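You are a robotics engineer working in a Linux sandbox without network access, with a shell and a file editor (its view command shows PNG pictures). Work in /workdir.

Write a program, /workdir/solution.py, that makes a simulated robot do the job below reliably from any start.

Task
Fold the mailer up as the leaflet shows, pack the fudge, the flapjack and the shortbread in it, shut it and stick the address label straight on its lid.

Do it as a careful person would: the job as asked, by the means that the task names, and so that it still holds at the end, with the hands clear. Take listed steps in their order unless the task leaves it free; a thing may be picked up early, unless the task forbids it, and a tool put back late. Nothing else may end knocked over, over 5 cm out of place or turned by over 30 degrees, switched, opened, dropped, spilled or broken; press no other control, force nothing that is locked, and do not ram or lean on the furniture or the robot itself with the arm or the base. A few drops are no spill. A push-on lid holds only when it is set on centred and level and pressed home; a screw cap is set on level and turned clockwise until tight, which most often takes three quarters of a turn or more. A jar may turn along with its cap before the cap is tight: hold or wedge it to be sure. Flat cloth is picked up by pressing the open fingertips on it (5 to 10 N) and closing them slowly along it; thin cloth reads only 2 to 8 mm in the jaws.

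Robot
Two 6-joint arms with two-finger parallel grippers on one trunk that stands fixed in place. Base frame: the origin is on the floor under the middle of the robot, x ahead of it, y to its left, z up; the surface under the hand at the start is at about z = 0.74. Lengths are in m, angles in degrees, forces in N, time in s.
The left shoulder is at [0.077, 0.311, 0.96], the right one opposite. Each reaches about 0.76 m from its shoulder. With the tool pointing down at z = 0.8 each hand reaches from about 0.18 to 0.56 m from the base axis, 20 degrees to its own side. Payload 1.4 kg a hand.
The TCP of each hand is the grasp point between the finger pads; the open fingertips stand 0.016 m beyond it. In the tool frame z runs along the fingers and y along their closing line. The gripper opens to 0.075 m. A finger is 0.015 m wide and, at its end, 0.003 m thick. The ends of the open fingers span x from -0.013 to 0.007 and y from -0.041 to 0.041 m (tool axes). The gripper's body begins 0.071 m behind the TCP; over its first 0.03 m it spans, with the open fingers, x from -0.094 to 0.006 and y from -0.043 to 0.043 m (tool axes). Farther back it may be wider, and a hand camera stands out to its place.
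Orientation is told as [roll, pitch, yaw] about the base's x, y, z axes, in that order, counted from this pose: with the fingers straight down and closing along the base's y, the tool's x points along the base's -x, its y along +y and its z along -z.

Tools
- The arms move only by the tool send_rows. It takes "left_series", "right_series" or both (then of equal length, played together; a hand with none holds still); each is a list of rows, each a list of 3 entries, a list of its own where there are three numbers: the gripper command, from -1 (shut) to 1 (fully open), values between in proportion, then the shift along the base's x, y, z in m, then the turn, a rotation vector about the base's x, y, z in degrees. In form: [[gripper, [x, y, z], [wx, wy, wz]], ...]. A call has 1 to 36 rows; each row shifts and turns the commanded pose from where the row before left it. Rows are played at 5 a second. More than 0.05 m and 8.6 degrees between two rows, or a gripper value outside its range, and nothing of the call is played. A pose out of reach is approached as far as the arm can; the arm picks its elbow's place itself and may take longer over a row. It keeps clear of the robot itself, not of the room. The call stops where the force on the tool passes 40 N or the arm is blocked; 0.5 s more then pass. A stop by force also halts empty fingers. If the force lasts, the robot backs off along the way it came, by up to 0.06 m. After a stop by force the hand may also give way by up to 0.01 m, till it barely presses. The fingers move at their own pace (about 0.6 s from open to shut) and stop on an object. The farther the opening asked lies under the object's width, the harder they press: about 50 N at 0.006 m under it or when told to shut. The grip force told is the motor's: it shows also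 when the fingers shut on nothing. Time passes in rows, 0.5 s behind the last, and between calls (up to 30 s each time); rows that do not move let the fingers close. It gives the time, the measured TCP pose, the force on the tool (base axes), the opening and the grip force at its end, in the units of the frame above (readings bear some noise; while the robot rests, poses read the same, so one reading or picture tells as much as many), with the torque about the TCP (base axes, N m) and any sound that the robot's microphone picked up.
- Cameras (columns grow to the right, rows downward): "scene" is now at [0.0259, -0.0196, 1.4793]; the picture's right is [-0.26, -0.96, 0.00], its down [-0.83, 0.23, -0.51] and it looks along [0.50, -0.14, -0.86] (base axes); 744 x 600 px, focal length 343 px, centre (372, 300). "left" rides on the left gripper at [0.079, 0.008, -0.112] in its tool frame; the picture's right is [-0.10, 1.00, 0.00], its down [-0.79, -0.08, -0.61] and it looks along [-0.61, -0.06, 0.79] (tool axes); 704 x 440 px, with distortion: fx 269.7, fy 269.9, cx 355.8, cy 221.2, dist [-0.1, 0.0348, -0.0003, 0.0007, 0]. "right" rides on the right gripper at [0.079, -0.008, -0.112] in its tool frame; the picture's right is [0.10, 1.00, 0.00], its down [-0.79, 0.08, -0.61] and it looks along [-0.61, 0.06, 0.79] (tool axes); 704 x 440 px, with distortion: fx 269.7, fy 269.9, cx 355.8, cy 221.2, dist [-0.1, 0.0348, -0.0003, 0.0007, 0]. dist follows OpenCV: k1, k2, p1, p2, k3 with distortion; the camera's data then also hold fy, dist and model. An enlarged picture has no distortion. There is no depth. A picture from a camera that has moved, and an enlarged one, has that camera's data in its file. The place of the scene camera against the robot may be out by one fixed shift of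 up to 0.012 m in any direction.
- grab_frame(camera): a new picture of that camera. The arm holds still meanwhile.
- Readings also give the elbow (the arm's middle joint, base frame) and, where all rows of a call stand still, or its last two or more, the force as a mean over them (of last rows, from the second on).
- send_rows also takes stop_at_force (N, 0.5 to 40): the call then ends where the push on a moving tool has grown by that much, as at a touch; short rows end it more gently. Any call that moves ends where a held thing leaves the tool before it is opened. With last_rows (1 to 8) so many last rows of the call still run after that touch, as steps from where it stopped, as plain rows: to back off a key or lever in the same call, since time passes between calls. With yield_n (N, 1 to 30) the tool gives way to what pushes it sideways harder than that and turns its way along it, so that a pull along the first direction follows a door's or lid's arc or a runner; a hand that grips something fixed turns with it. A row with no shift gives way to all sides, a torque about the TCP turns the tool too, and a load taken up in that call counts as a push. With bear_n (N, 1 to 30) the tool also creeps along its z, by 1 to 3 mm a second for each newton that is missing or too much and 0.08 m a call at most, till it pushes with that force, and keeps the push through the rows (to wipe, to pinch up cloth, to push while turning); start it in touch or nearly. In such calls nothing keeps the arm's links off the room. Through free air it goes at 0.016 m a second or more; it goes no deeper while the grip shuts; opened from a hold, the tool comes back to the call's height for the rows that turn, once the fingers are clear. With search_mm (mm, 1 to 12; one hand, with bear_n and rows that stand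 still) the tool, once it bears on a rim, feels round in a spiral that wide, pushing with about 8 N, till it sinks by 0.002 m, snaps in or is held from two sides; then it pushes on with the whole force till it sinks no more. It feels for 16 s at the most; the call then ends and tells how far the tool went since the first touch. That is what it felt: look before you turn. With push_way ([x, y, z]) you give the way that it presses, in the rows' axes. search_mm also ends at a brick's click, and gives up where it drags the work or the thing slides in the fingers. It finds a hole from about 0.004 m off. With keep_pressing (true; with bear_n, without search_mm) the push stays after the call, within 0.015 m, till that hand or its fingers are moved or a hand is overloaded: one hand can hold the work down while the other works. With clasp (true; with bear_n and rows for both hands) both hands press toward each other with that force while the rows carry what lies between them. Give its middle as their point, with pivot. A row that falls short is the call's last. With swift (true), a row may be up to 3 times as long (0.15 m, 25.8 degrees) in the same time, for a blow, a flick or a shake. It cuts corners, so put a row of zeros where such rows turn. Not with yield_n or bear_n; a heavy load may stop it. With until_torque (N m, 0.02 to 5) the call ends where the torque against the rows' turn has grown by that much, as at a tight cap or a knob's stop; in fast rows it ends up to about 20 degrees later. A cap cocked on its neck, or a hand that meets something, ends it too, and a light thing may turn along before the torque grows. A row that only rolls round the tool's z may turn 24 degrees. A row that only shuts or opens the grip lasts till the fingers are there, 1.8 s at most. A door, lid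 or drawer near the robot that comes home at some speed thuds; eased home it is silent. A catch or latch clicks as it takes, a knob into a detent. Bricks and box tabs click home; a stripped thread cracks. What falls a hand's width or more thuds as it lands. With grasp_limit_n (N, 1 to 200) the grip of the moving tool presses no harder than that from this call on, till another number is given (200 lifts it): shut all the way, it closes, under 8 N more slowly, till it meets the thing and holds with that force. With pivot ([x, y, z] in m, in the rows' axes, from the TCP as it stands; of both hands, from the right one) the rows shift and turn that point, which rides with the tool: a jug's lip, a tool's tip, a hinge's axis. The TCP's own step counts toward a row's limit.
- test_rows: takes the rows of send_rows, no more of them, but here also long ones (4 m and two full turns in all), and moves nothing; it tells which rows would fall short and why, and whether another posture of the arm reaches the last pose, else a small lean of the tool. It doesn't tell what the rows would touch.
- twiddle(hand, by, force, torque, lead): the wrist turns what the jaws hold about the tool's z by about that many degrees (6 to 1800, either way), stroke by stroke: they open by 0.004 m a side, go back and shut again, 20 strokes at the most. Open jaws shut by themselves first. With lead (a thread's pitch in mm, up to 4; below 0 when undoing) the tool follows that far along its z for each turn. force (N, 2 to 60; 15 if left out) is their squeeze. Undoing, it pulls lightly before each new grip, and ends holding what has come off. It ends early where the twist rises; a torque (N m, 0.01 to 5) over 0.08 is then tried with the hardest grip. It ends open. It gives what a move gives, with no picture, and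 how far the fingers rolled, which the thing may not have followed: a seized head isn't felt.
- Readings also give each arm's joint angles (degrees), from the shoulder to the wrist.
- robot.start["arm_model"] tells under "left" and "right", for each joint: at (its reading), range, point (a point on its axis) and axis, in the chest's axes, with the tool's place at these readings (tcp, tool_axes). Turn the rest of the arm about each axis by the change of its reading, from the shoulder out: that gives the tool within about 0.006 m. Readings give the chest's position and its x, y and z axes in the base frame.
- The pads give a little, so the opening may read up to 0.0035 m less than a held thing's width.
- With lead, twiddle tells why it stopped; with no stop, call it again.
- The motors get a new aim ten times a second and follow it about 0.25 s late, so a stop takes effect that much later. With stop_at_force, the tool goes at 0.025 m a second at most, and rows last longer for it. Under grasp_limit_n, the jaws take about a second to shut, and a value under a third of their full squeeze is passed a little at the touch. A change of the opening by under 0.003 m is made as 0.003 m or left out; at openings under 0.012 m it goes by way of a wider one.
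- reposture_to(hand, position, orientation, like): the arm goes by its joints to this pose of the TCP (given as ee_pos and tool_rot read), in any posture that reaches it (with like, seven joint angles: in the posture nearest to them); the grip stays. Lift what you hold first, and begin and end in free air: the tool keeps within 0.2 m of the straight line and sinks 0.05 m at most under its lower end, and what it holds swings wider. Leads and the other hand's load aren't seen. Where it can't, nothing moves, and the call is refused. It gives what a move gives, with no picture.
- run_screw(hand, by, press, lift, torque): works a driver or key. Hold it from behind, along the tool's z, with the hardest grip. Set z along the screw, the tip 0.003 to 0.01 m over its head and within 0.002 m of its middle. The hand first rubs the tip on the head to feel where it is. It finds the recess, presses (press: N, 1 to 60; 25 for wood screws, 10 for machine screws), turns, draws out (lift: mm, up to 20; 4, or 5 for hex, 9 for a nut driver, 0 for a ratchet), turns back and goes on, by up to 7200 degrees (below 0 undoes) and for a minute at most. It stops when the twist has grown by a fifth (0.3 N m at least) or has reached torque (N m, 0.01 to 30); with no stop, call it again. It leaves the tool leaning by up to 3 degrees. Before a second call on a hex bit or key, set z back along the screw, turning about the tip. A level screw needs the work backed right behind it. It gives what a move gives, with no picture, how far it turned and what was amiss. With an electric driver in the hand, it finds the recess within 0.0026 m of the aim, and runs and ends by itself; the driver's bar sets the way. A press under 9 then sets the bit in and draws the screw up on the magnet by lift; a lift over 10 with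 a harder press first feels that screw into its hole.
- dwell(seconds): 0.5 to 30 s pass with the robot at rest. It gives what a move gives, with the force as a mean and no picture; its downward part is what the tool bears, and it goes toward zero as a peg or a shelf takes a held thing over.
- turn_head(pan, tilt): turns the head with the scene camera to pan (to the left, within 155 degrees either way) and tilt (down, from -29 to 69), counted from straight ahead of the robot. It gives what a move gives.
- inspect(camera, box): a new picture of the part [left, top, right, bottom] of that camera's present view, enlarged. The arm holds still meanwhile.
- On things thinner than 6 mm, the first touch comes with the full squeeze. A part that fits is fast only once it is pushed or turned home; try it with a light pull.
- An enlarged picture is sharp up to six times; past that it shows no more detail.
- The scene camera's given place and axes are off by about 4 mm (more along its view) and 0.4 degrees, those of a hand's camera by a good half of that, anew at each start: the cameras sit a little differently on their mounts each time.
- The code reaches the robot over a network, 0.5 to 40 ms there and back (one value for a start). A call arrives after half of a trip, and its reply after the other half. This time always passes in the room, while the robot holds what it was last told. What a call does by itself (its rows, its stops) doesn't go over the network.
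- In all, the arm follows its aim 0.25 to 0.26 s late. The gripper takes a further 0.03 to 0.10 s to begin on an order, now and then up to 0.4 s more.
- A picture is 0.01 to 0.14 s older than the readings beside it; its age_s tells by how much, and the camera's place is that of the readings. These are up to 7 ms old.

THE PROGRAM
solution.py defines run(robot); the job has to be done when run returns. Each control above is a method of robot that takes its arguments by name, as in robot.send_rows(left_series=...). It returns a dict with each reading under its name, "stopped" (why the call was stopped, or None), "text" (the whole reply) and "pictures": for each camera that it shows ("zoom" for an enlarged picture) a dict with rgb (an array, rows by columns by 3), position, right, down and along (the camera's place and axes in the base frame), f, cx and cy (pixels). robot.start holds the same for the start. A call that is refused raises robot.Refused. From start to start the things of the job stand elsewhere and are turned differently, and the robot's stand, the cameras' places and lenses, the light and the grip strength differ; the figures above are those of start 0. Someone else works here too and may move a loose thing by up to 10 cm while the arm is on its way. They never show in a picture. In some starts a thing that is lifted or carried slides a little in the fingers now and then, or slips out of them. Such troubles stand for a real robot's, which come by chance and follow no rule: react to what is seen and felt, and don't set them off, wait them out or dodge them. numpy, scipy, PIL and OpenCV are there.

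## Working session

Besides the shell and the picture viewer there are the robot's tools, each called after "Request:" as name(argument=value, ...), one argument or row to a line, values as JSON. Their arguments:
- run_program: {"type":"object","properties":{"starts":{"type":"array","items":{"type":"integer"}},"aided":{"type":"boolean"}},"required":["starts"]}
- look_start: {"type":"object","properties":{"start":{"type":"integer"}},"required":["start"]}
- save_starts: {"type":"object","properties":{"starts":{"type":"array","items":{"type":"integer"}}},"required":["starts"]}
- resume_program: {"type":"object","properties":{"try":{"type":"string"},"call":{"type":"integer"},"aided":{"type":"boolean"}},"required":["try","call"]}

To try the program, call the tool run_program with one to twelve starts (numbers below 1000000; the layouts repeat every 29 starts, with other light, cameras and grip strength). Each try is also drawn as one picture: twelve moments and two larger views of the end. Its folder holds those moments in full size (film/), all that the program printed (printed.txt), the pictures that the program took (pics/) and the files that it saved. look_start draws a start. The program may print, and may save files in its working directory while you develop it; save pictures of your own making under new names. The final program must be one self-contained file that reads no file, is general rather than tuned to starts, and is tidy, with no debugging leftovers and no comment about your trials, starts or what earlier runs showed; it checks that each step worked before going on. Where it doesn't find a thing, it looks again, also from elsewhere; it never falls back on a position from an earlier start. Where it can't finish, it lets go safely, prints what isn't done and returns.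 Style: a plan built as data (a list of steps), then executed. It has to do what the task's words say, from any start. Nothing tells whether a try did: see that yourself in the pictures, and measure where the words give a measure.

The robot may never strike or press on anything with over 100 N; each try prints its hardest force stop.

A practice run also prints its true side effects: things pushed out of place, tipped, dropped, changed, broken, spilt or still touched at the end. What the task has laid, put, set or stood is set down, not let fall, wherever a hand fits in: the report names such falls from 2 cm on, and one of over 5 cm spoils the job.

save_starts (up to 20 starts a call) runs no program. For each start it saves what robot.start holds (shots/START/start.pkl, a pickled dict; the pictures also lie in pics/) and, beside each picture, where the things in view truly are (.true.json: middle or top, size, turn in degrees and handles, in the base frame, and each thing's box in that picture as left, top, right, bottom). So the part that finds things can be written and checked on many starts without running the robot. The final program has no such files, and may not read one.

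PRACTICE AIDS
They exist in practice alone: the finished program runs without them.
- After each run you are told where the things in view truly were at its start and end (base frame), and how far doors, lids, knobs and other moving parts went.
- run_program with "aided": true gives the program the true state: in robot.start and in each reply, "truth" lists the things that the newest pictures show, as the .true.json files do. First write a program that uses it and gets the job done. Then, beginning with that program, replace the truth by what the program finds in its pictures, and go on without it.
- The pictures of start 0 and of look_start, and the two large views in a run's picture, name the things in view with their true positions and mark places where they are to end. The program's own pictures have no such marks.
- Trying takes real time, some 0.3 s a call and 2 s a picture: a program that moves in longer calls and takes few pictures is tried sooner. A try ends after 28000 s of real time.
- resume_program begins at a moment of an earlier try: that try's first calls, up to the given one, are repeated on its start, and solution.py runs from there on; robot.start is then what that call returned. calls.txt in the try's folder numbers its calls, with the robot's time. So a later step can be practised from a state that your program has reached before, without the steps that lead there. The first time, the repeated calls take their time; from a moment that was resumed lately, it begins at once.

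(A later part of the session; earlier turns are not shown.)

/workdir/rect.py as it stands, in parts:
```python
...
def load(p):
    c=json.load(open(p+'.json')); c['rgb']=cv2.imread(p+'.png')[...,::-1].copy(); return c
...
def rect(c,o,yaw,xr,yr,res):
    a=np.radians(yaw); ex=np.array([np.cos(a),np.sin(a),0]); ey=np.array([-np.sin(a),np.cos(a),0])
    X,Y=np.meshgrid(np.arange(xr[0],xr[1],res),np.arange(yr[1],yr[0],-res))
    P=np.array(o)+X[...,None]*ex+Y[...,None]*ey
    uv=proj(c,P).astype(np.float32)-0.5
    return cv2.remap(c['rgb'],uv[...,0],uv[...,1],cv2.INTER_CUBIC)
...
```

View /workdir/pics/m.png

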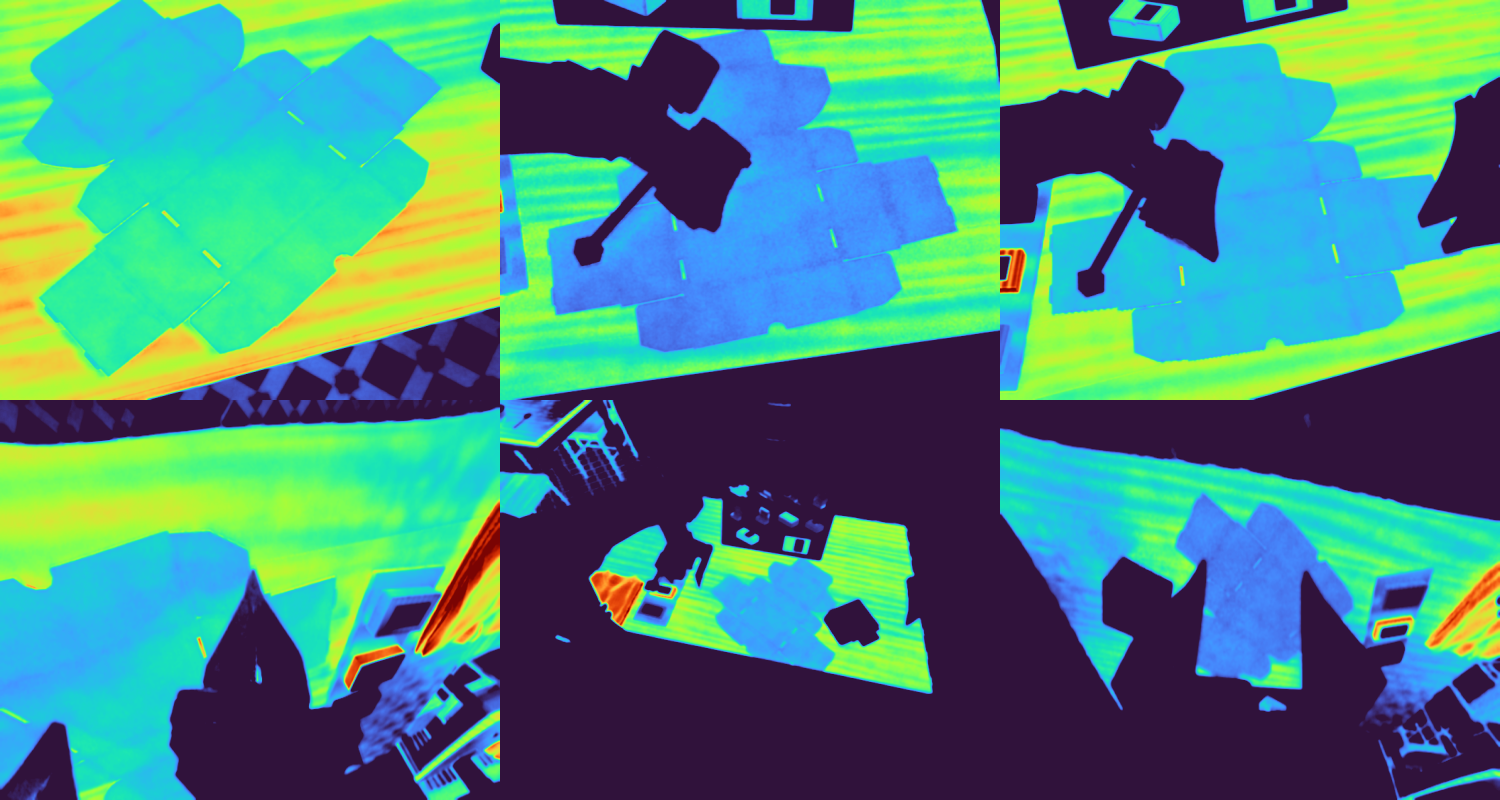

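```bash
cd /workdir; ls
```

```text
e.py
geo.py
kin.py
lib0.py
mock.py
mont.py
pics
rect.py
runs
shots
solution.py
start0
```

```bash
cd /workdir; cat lib0.py; echo ------; cat e.py; echo ------; cat kin.py; echo -----; cat mock.py; echo ----; cat rect.py
```

```text
import numpy as np, time, json
from scipy.spatial.transform import Rotation as Rot
np.set_printoptions(precision=1,suppress=True,linewidth=200)
R0=np.diag([-1.,1,-1])
def rot(r): return Rot.from_euler('xyz',r,degrees=True).as_matrix()@R0
def unit(v): v=np.array(v,float); return v/np.linalg.norm(v)
def axes(z,x):
    z=unit(z); x=np.array(x,float); x=unit(x-z*(x@z)); return np.c_[x,np.cross(z,x),z]
def Rz(a): return Rot.from_euler('z',a,degrees=True).as_matrix()
def Rv(ax,a): return Rot.from_rotvec(unit(ax)*a,degrees=True).as_matrix()
LOG=open('log.txt','a')
def log(*a): print(*a,file=LOG,flush=True)
class Rig:
    def __init__(s,robot):
        s.r=robot; s.last=robot.start; s.T={}
        s.cmd={h:s.read(h) for h in('left','right')}; s.g={h:(1 if robot.start[h+'_gripper_width']>.05 else -1) for h in s.cmd}
        s.M=np.eye(3); s.o=np.zeros(3); s.off={h:np.zeros(3) for h in s.cmd}
        s.take(robot.start)
    def take(s,r):
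        for x in r.get('truth',[]) or []: s.T[x['name']]=x
        return r
    def frame(s):
        m=s.T['mailer']; s.M=Rz(m['yaw']); s.o=np.array([*m['centre'][:2],.74])
    def read(s,h): return np.array(s.last[h+'_ee_pos']),rot(s.last[h+'_tool_rot'])
    def tip(s,h,t=(0,0,16)):
        p,R=s.read(h); return (p+R@np.array(t)/1e3-s.o)@s.M*1e3-s.off[h]
    def P(s,h,p,R,t=(0,0,16)):
        R=s.M@R; return s.o+s.M@(np.array(p,float)+s.off[h])/1e3-R@np.array(t)/1e3,R
    def go(s,left=None,right=None,v=40,w=8,tag='',**kw):
        """left/right: list of (p,R,g) or (p,R,g,tip) in mailer frame"""
        W={h:x for h,x in(('left',left),('right',right)) if x}
        n=max(len(x) for x in W.values()); rows={h:[] for h in W}; cur={h:s.cmd[h] for h in W}; poses={h:[] for h in W}
        for i in range(n):
            seg={};k=1
            for h,x in W.items():
                e=x[min(i,len(x)-1)]; t=np.array(e[3] if len(e)>3 else (0,0,16))/1e3
                p1,R1=s.P(h,e[0],e[1],t*1e3); p0,R_0=cur[h]; wv=Rot.from_matrix(R1@R_0.T).as_rotvec(degrees=True)
                k=max(k,int(np.ceil(max(np.linalg.norm(p1-p0)*1e3/v,np.linalg.norm(wv)/w)))); seg[h]=(p0+R_0@t,p1+R1@t,R_0,wv,t,e[2]); s.g[h]=e[2]
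            for h,(a,b,R_0,wv,t,g) in seg.items():
                for j in range(1,k+1):
                    R=Rot.from_rotvec(wv*j/k,degrees=True).as_matrix()@R_0; p=a+(b-a)*j/k-R@t
                    rows[h].append([float(g),(p-cur[h][0]).tolist(),(wv/k).tolist()]); cur[h]=(p,R); poses[h].append((p,R))
        N=len(next(iter(rows.values())))
        for i in range(0,N,36):
            r=s.last=s.take(s.r.send_rows(**{h+'_series':x[i:i+36] for h,x in rows.items()},**kw))
            for h in W: s.cmd[h]=poses[h][min(i+35,N-1)]
            if r['stopped'] or kw.get('bear_n') or 'out of reach' in r['text']:
                for h in W: s.cmd[h]=s.read(h)
                if r['stopped']: break
        extra=[l for l in r['text'].split('\n') if not l.startswith(('left_','right_','chest','head','clock','left joints','right joints'))]
        log(tag,'t',r['clock'],*[f"| {h[0]} {s.tip(h)} err {(s.read(h)[0]-s.cmd[h][0])@s.M*1e3} {Rot.from_matrix(s.read(h)[1]@s.cmd[h][1].T).as_rotvec(degrees=True)@s.M} F {np.array(r[h+'_force'])@s.M} w {r[h+'_gripper_width']*1e3:.1f}" for h in W],*extra)
        return r
    def zoom(s,c=(0,40,30),half=110):
        cam=s.r.start['pictures'].get('scene') if not hasattr(s,'cam') else s.cam
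        if cam is None: cam=s.r.grab_frame(camera='scene')['pictures']['scene']
        s.cam=cam
        d=s.o+s.M@np.array(c)/1e3-np.array(cam['position']); z=d@cam['along']; u=cam['cx']+cam['f']*(d@cam['right'])/z; v=cam['cy']+cam['f']*(d@cam['down'])/z
        r=s.take(s.r.inspect(camera='scene',box=[int(u-half),int(v-half*.806),int(u+half),int(v+half*.806)])); s.state(r); return r
    def snap(s,c):
        r=s.take(s.r.grab_frame(camera=c)); s.state(r); return r
    def state(s,r):
        o=[]
        for x in r.get('truth',[]) or []:
            if x['name']=='mailer': o.append(f"M {(np.array(x['centre'])-s.o)@s.M*1e3} yaw {x['yaw']} tilt {x['tilt']}")
            elif 'now' in x and abs(x['now'])>.5: o.append(''.join(w[0] for w in x['name'].split()[1:])+'=%g'%x['now'])
        log('   truth',*o)
------
Z=np.array([0,0,1.])
def roll(g,h,H,n,L,xdir,t,push,tops,lean=4,follow=1.,tag='',grip=-1):
    H=np.array(H,float); n=np.array(n,float); ax=np.cross(n,Z)
    Q=axes(-Z,xdir)
    def pt(r,a,dz=0,l=lean): return (H+n*r*np.cos(np.radians(a))+Z*(r*np.sin(np.radians(a))+dz),Rv(ax,a*follow-l)@Q,grip,t)
    g.go(**{h:[pt(L+8,0,80,0),pt(L+8,0,15,0)]},tag=tag+' over')
    g.go(**{h:[pt(L+8,0,-8,0)]*2},v=8,tag='down'); z0=g.tip(h,t)[2]; log('   tip',g.tip(h,t))
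    g.go(**{h:[pt(L+8,0,z0-2,0),pt(L-push,0,z0-2),pt(L-push,0,z0-2)]},v=8,tag='push'); log('   tip',g.tip(h,t))
    for a in tops:
        g.go(**{h:[pt(L-push,a,z0+5)]},v=8,w=5,tag='arc'); log('   tip',g.tip(h,t))
        g.snap(h)
    g.go(**{h:[pt(L+20,a,2),pt(L+20,a,60)]},v=20,tag='off')
    g.snap(h)
def run(robot):
    g=Rig(robot); g.frame()
    D=axes([0,0,-1],[0,-1,0])
    L=axes([-.25,0,-1],[.7,-1,0])
    g.go(right=[([150,0,200],L,-1),([70,-10,30],L,-1)],left=[([-200,-50,150],D,-1)],tag='go')
    g.go(right=[([70,-10,-30],L,-1)]*3,v=10,tag='press')
    roll(g,'left',[-95,-92,0],[-1,0,0],58,[0,-1,0],(-3,-3,16),25,(10,20,30,40),follow=.5,tag='EAR')
    g.zoom()
    g.frame()
    roll(g,'left',[-60,-61,0],[0,-1,0],69,[-1,0,0],(-3,3,16),28,(10,20,30,40),follow=.5,tag='FRONT')
    g.zoom()
------
import numpy as np
from scipy.spatial.transform import Rotation as Rot
def unit(v): v=np.array(v,float); return v/np.linalg.norm(v)
def axes(z,x):
    z=unit(z); x=np.array(x,float); x=unit(x-z*(x@z)); return np.c_[x,np.cross(z,x),z]
def Rz(a):
    c,s=np.cos(np.radians(a)),np.sin(np.radians(a)); return np.array([[c,-s,0],[s,c,0],[0,0,1]])
L1,L2,L3,L4,OFF=.264,.2522,.0739,.1661,.0447
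FORE=np.degrees(np.arctan2(.0276,.2507))-(5.09-104.95)   # forearm dip = j2-j4+FORE
LIM=np.array([[-148,173],[-88,118],[2,175],[-88,88],[2,178],[-118,118]])
def ik(h,p,R):
    """closed form; returns joints (6), reach margin, points dict"""
    s=1 if h=='right' else -1
    c=p-R[:,2]*L4-R[:,0]*OFF
    b=np.array([.06,-.3*s,.96]); d=c-b; az=np.arctan2(d[1],d[0])
    f=np.array([np.cos(az),np.sin(az),0]); l=np.array([-f[1],f[0],0]); z=R[:,2]
    j6=np.arcsin(np.clip(z@l,-1,1)); u=unit(z-l*(z@l)); w=c-u*L3
    sh=b+.02*f; r=(w-sh)@f; zz=w[2]-sh[2]; D=np.hypot(r,zz)
    marg=L1+L2-D; Dc=min(D,L1+L2-1e-6)
    a=np.arctan2(zz,r)+np.arccos(np.clip((L1*L1+Dc*Dc-L2*L2)/(2*L1*Dc),-1,1))
    e=sh+L1*(f*np.cos(a)+np.array([0,0,np.sin(a)])); j2=90-np.degrees(a)
    dip=np.degrees(np.arctan2(e[2]-w[2],(w-e)@f)); j4=193.8-(90+j2-dip)
    ud=np.degrees(np.arctan2(-u[2],u@f)); j5=ud-dip-(90-69.8-6.28)+.16
    k=np.cross(u,l)   # along j6 axis, forward when the tool is down
    x0=-k; y0=np.cross(z,x0); j7=np.degrees(np.arctan2(R[:,0]@y0,R[:,0]@x0))
    return np.array([s*np.degrees(az),j2,j4,j5,90-s*np.degrees(j6),s*j7]),marg,dict(sh=sh,e=e,w=w,c=c,k=k,u=u,l=l,f=f)
if __name__=='__main__':
    R0=np.diag([-1.,1,-1]); np.set_printoptions(precision=1,suppress=True)
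    for h,p,r,j in (('left',[0.2597,0.4662,0.9554],[.9,.4,.1],[-33.8,5.1,104.9,69.8,91,-33.7]),('right',[0.2627,-0.4621,0.955],[-.9,.3,-.2],[-32.8,5.2,104.9,69.7,90.9,-32.7]),('right',[0.3507,-0.0003,1.1006],[79.0,52.5,-0.5],[21.7,10.9,116.5,-10.9,15.0,117.3]),('right',[0.352,-0.0011,1.0989],[79.6,-42.1,-0.1],[24.0,-1.1,117.4,-11.6,31.9,34.9])):
        print(ik(h,np.array(p),Rot.from_euler('xyz',r,degrees=True).as_matrix()@R0)[:2],j)
    D=axes([0,0,-1],[-1,0,0])
    for x in (.25,.35,.4,.45,.5):
        print(x,[ (y,ik('right',np.array([x,y,.756]),D)[0][[2,3]].round().tolist(),round(ik('right',np.array([x,y,.756]),D)[1]*1e3)) for y in (-.3,-.15,0,.1)])
-----
import sys,pickle,json,importlib,numpy as np,os
from scipy.spatial.transform import Rotation as Rot
from kin import ik,LIM
R0=np.diag([-1.,1,-1])
class Mock:
    def __init__(s,n):
        s.start=pickle.load(open(f'/workdir/shots/{n}/start.pkl','rb')); T={}
        for c in('scene','left','right'):
            for x in json.load(open(f'/workdir/shots/{n}/pics/000_{c}.true.json'))['things']: T[x['name']]=x
        s.start['truth']=list(T.values()); s.st=dict(s.start); s.n=0
        s.P={h:(np.array(s.st[h+'_ee_pos']),Rot.from_euler('xyz',s.st[h+'_tool_rot'],degrees=True).as_matrix()@R0) for h in('left','right')}
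    def send_rows(s,left_series=None,right_series=None,**k):
        s.n+=1
        for h,rows in(('left',left_series),('right',right_series)):
            bad=set()
            for g,d,w in rows or []:
                p,R=s.P[h]; p=p+d; R=Rot.from_rotvec(w,degrees=True).as_matrix()@R; s.P[h]=p,R
                j,m,_=ik(h,p,R)
                if m<.008: bad.add('reach %d'%(round(m*100)*10))
                for i in range(6):
                    if j[i]<LIM[i,0]+3 or j[i]>LIM[i,1]-3: bad.add('j%d=%d'%(i+1,round(j[i]/5)*5))
                for q in([.079,0,-.112],[-.09,.04,-.08],[-.09,-.04,-.08],[0,.06,-.07],[0,-.06,-.07]):
                    x=p+R@q
                    if x[0]<.185 and .82<x[2]<.93 and abs(x[1])<.42: bad.add('plate')
            if bad: print(s.n,h,sorted(bad))
            p,R=s.P[h]; s.st[h+'_ee_pos']=list(p); s.st[h+'_tool_rot']=list(Rot.from_matrix(R@R0).as_euler('xyz',degrees=True))
        s.st['text']=''; return dict(s.st)
    def grab_frame(s,**k): return dict(s.st)
    inspect=dwell=turn_head=grab_frame
if __name__=='__main__':
    os.makedirs('/tmp/mock',exist_ok=True); os.chdir('/tmp/mock'); sys.path.insert(0,'/workdir')
    import solution; solution.run(Mock(int(sys.argv[1])))
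----
import json,numpy as np,cv2,sys
def load(p):
    c=json.load(open(p+'.json')); c['rgb']=cv2.imread(p+'.png')[...,::-1].copy(); return c
def proj(c,P):
    d=np.asarray(P,float)-np.array(c['position']); z=d@np.array(c['along']); x=d@np.array(c['right'])/z; y=d@np.array(c['down'])/z
    if c.get('dist') is not None:
        k1,k2,p1,p2,k3=c['dist']; r2=x*x+y*y; s=1+k1*r2+k2*r2*r2+k3*r2**3
        x,y=x*s+2*p1*x*y+p2*(r2+2*x*x),y*s+p1*(r2+2*y*y)+2*p2*x*y
    return np.stack([c['cx']+c['f']*x,c['cy']+c.get('fy',c['f'])*y],-1)
def rect(c,o,yaw,xr,yr,res):
    a=np.radians(yaw); ex=np.array([np.cos(a),np.sin(a),0]); ey=np.array([-np.sin(a),np.cos(a),0])
    X,Y=np.meshgrid(np.arange(xr[0],xr[1],res),np.arange(yr[1],yr[0],-res))
    P=np.array(o)+X[...,None]*ex+Y[...,None]*ey
    uv=proj(c,P).astype(np.float32)-0.5
    return cv2.remap(c['rgb'],uv[...,0],uv[...,1],cv2.INTER_CUBIC)
if __name__=='__main__':
    c=load('runs/002_start0/pics/005_zoom')
    im=rect(c,[0.452,-0.091,0.743],-61,(-.27,.27),(-.16,.34),.0005)
    for x in np.arange(-.25,.26,.05):
        u=int(round((x+.27)/.0005)); cv2.line(im,(u,0),(u,15),(255,0,0)); cv2.putText(im,'%d'%round(x*1000),(u,28),0,.4,(255,0,0))
    for y in np.arange(-.15,.34,.05):
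        u=int(round((.34-y)/.0005)); cv2.line(im,(0,u),(15,u),(255,0,0)); cv2.putText(im,'%d'%round(y*1000),(18,u),0,.4,(255,0,0))
    cv2.imwrite('pics/r.png',im[...,::-1])
```

View /workdir/start0/pics/000_scene.png

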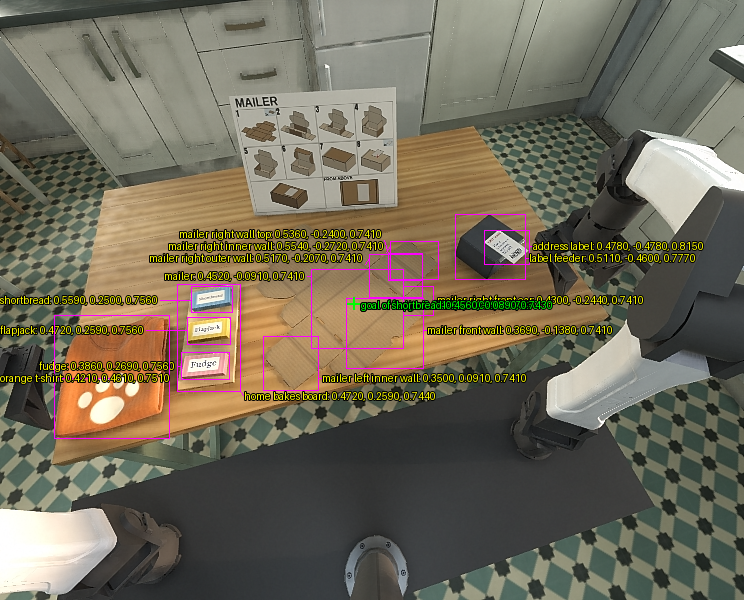

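```bash
cd /workdir; cat geo.py; cat > lay.py <<'E'
import json,numpy as np,cv2
names=set()
ims=[]
from geo import *
E
python3 - <<'E'
import json
for n in range(20):
    T={}
    for c in('scene','left','right'):
        for x in json.load(open(f'/workdir/shots/{n}/pics/000_{c}.true.json'))['things']: T[x['name']]=x
    if n==0:
        for k,v in T.items():
            if not k.startswith('mailer '): print(k,{a:b for a,b in v.items() if a not in('name','box')})
    f=lambda k:('%.2f,%.2f,%d'%(*T[k]['centre'][:2],T[k].get('yaw',0)) if k in T else '-')
    print(n,*[f(k) for k in('mailer','label feeder','home bakes board')],[ (k,f(k)) for k in T if not k.startswith('mailer') and k not in('label feeder','home bakes board','fudge','flapjack','shortbread','address label')])
E
```

```text
import json,pickle,numpy as np,collections
acc=collections.defaultdict(list)
for s in range(20):
    T={}
    for c in ('scene','left','right'):
        for x in json.load(open(f'shots/{s}/pics/000_{c}.true.json'))['things']: T.setdefault(x['name'],x)
    m=T['mailer']; a=np.radians(m['yaw']); R=np.array([[np.cos(a),-np.sin(a),0],[np.sin(a),np.cos(a),0],[0,0,1]]); c=np.array(m['centre'])
    for n,x in T.items():
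        if n.startswith('mailer ') and 'pivot' in x:
            acc[n].append(np.r_[(np.array(x['centre'])-c)@R,(np.array(x['pivot'])-c)@R,np.array(x['axis'])@R,(np.array(x.get('handles',[c])[0])-c)@R,x['shut_open'],x['now']])
    o=[]
    for n in ('fudge','flapjack','shortbread','label feeder','address label','home bakes board','orange t-shirt'):
        if n in T: o.append('%s %s %s'%(n[:5],np.round(((np.array(T[n]['centre'])-c)@R)[:2],2),T[n].get('yaw')))
    print(s,' '.join(o), set(T)-set(acc)-{'fudge','flapjack','shortbread','label feeder','address label','home bakes board','orange t-shirt','mailer','mailer inside'})
np.set_printoptions(precision=4,suppress=True,linewidth=200)
for n,v in acc.items():
    v=np.array(v); print(n,len(v),v.mean(0))
mailer {'centre': [0.452, -0.091, 0.741], 'size': [0.196, 0.123, 0.003], 'yaw': -61.0, 'tilt': 0, 'foot_top_z': [0.74, 0.743]}
fudge {'centre': [0.386, 0.269, 0.756], 'size': [0.09, 0.048, 0.016], 'yaw': -99.0, 'tilt': 0, 'foot_top_z': [0.748, 0.764]}
flapjack {'centre': [0.472, 0.259, 0.756], 'size': [0.09, 0.048, 0.016], 'yaw': -96.0, 'tilt': 0, 'foot_top_z': [0.748, 0.764]}
shortbread {'centre': [0.559, 0.25, 0.756], 'size': [0.09, 0.048, 0.016], 'yaw': -93.0, 'tilt': 0, 'foot_top_z': [0.748, 0.764]}
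address label {'centre': [0.478, -0.478, 0.815], 'size': [0.06, 0.09, 0.0], 'yaw': -63.0, 'tilt': 0, 'foot_top_z': [0.814, 0.816]}
orange t-shirt {'centre': [0.421, 0.461, 0.751], 'corners': [[0.309, 0.363, 0.75], [0.533, 0.356, 0.749], [0.533, 0.562, 0.747], [0.311, 0.555, 0.754]], 'top_z': 0.772, 'own_corners': [[0.54, 0.485, 0.753], [0.538, 0.42, 0.749], [0.452, 0.391, 0.749], [0.453, 0.534, 0.751]], 'lies_open': 0.27, 'neck': [0.546, 0.464, 0.748]}
label feeder {'centre': [0.511, -0.46, 0.777], 'size': [0.12, 0.118, 0.075], 'yaw': -63.0, 'tilt': 0, 'foot_top_z': [0.74, 0.815]}
home bakes board {'centre': [0.472, 0.259, 0.744], 'size': [0.12, 0.26, 0.008], 'yaw': -96.0, 'tilt': 0, 'foot_top_z': [0.74, 0.748]}
0 0.45,-0.09,-61 0.51,-0.46,-63 0.47,0.26,-96 [('orange t-shirt', '0.42,0.46,0')]
1 0.47,0.01,-123 - 0.49,0.32,-72 [('orange t-shirt', '0.42,0.56,0')]
2 0.44,-0.15,-88 - - [('orange t-shirt', '0.42,0.41,0')]
3 0.34,-0.03,-63 - - []
4 0.44,-0.00,-61 0.51,-0.36,-72 0.59,0.30,-81 [('orange t-shirt', '0.42,0.51,0')]
5 0.38,-0.18,-106 - - [('orange t-shirt', '0.32,0.41,0')]
6 0.37,-0.02,-59 - 0.38,0.29,-93 []
7 0.36,-0.13,-96 - - []
8 0.34,-0.01,-87 - - []
9 0.39,-0.03,-115 - 0.46,0.30,-80 []
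10 0.35,0.03,-94 - - [('orange t-shirt', '0.32,0.56,0')]
11 0.34,-0.11,-85 - - [('orange t-shirt', '0.32,0.46,0')]
12 0.43,-0.02,-58 - - [('orange t-shirt', '0.37,0.51,0')]
13 0.42,-0.10,-61 0.45,-0.41,-116 0.48,0.29,-84 []
14 0.39,-0.10,-108 - - []
15 0.34,-0.14,-68 - 0.39,0.23,-96 []
16 0.33,0.01,-120 0.36,-0.26,-55 0.36,0.42,-91 []
17 0.36,0.04,-105 0.43,-0.33,-91 0.49,0.36,77 []
18 0.36,-0.03,-85 - - [('orange t-shirt', '0.32,0.51,0')]
19 0.40,-0.08,-85 0.47,-0.42,-95 - [('orange t-shirt', '0.37,0.46,0')]
```

```bash
cd /workdir; rm lay.py; python3 - <<'E'
from rect import *
ims=[]
for n in range(20):
    c=load(f'shots/{n}/pics/000_scene')
    im=rect(c,[0,0,.74],-90,(-.55,.65),(.1,.85),.003)
    im=np.ascontiguousarray(im)
    for x in (.3,.5,.7): cv2.line(im,(0,int((.85-x)/.003)),(8,int((.85-x)/.003)),(255,0,0))
    cv2.line(im,(int(.55/.003),240),(int(.55/.003),250),(255,0,0))
    cv2.putText(im,str(n),(5,15),0,.5,(255,255,0),2); ims.append(im)
cv2.imwrite('pics/m.png',np.vstack([np.hstack(ims[i:i+4]) for i in range(0,20,4)])[...,::-1])
E
```

```text
(no output)
```

View /workdir/pics/m.png

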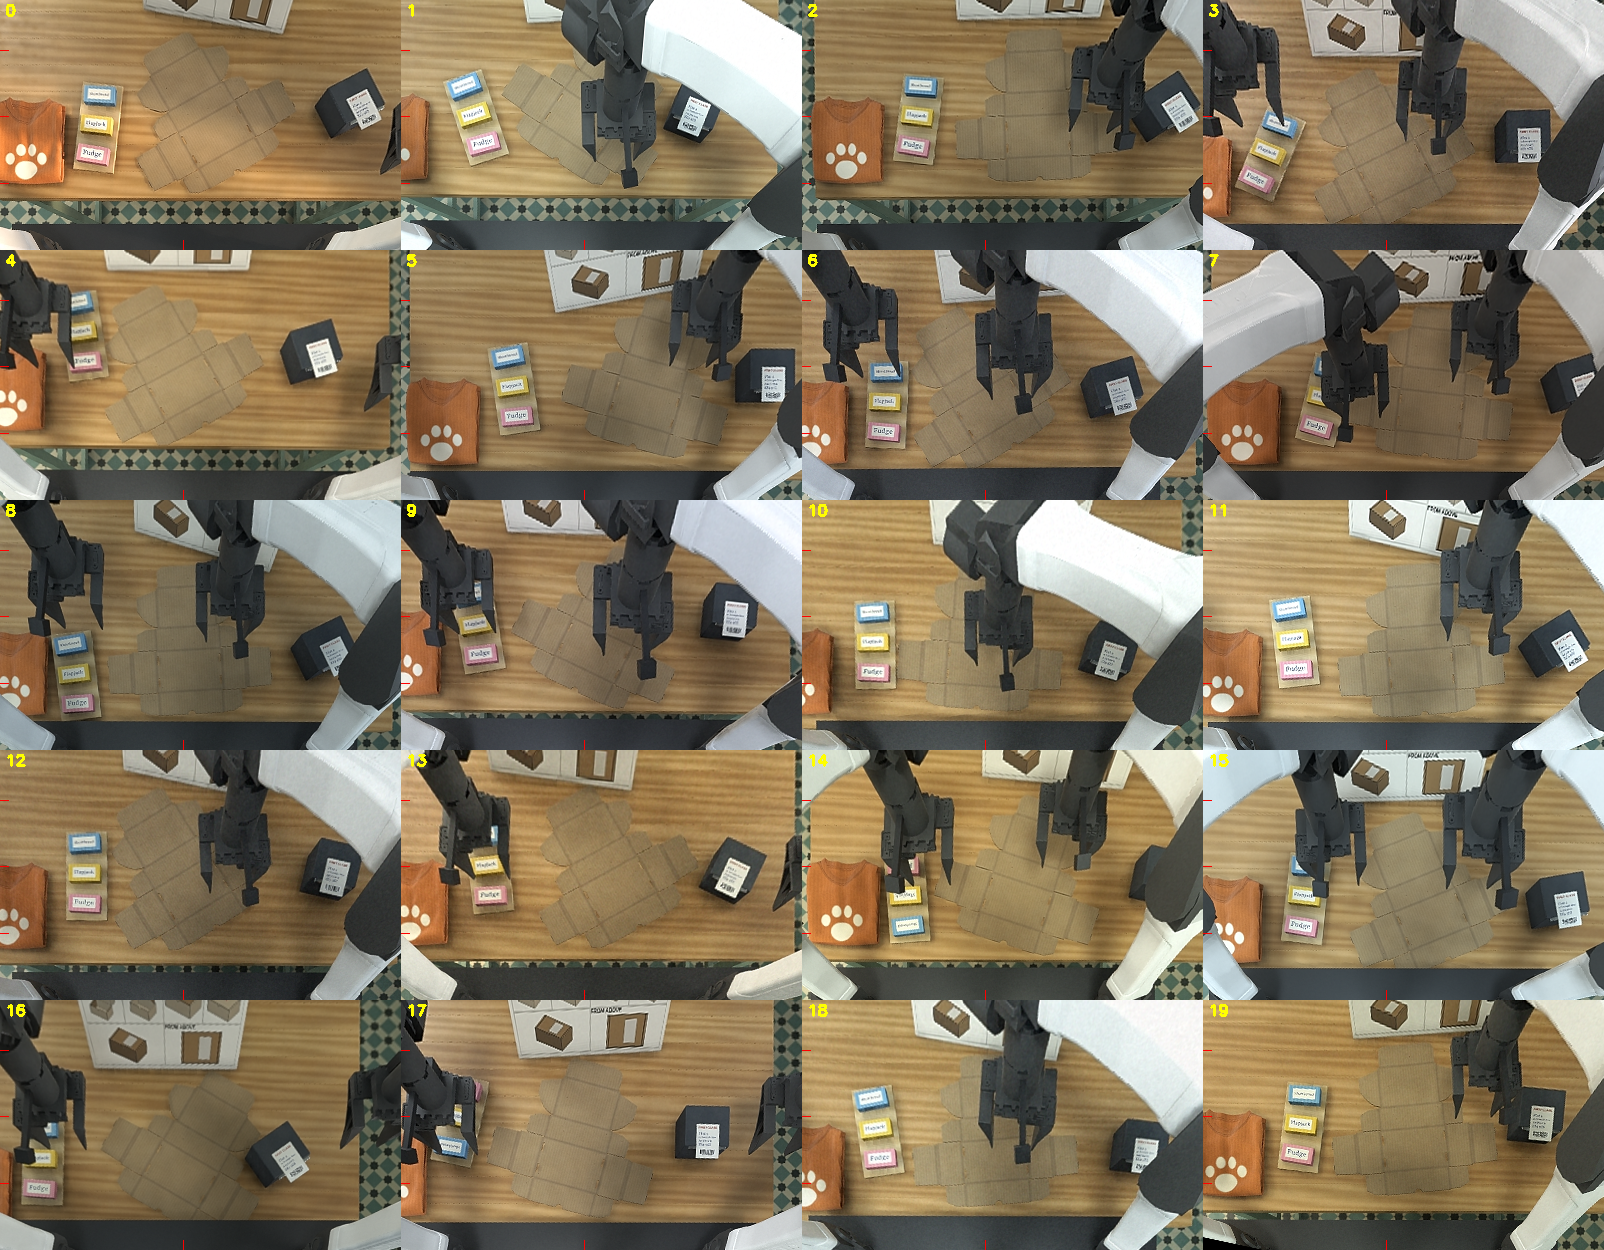

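```bash
cd /workdir; ls runs; for r in runs/00[2-5]*; do echo $r; ls $r/pics | grep png | tr '\n' ' '; echo; done; cat mont.py
```

```text
002_start0
003_start17
004_start0
005_start18
006_start18
007_start18
008_start18
009_start7
010_start6
011_start19
012_start19
runs/002_start0
000_left.png 000_right.png 000_scene.png 001_zoom.png 002_zoom.png 003_zoom.png 004_zoom.png 005_zoom.png 006_zoom.png 007_zoom.png 
runs/003_start17
000_left.png 000_right.png 000_scene.png 
runs/004_start0
000_left.png 000_right.png 000_scene.png 007_scene.png 008_zoom.png 011_right.png 012_zoom.png 014_zoom.png 017_zoom.png 019_zoom.png 
runs/005_start18
000_left.png 000_right.png 000_scene.png 002_left.png 003_zoom.png 014_left.png 016_right.png 027_right.png 029_right.png 032_right.png 034_right.png 036_right.png 038_right.png 039_zoom.png 
import sys
from PIL import Image, ImageDraw
def mont(files,out,cols=3,w=600):
    ims=[Image.open(f).convert('RGB') for f in files]
    h=max(int(i.height*w/i.width) for i in ims)
    rows=(len(ims)+cols-1)//cols
    W=Image.new('RGB',(cols*w,rows*h))
    for k,i in enumerate(ims):
        i=i.resize((w,int(i.height*w/i.width)),Image.LANCZOS); ImageDraw.Draw(i).text((3,3),files[k].split('/')[-1][:-4],fill=(255,255,0))
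        W.paste(i,((k%cols)*w,(k//cols)*h))
    W.save(out)
if __name__=='__main__':
    mont(sys.argv[3:],'pics/m.png',int(sys.argv[1]),int(sys.argv[2]))
```

```bash
cd /workdir; python3 mont.py 3 530 runs/004_start0/pics/0{08,12,14,17,19}_zoom.png runs/002_start0/pics/001_zoom.png
```

```text
(no output)
```

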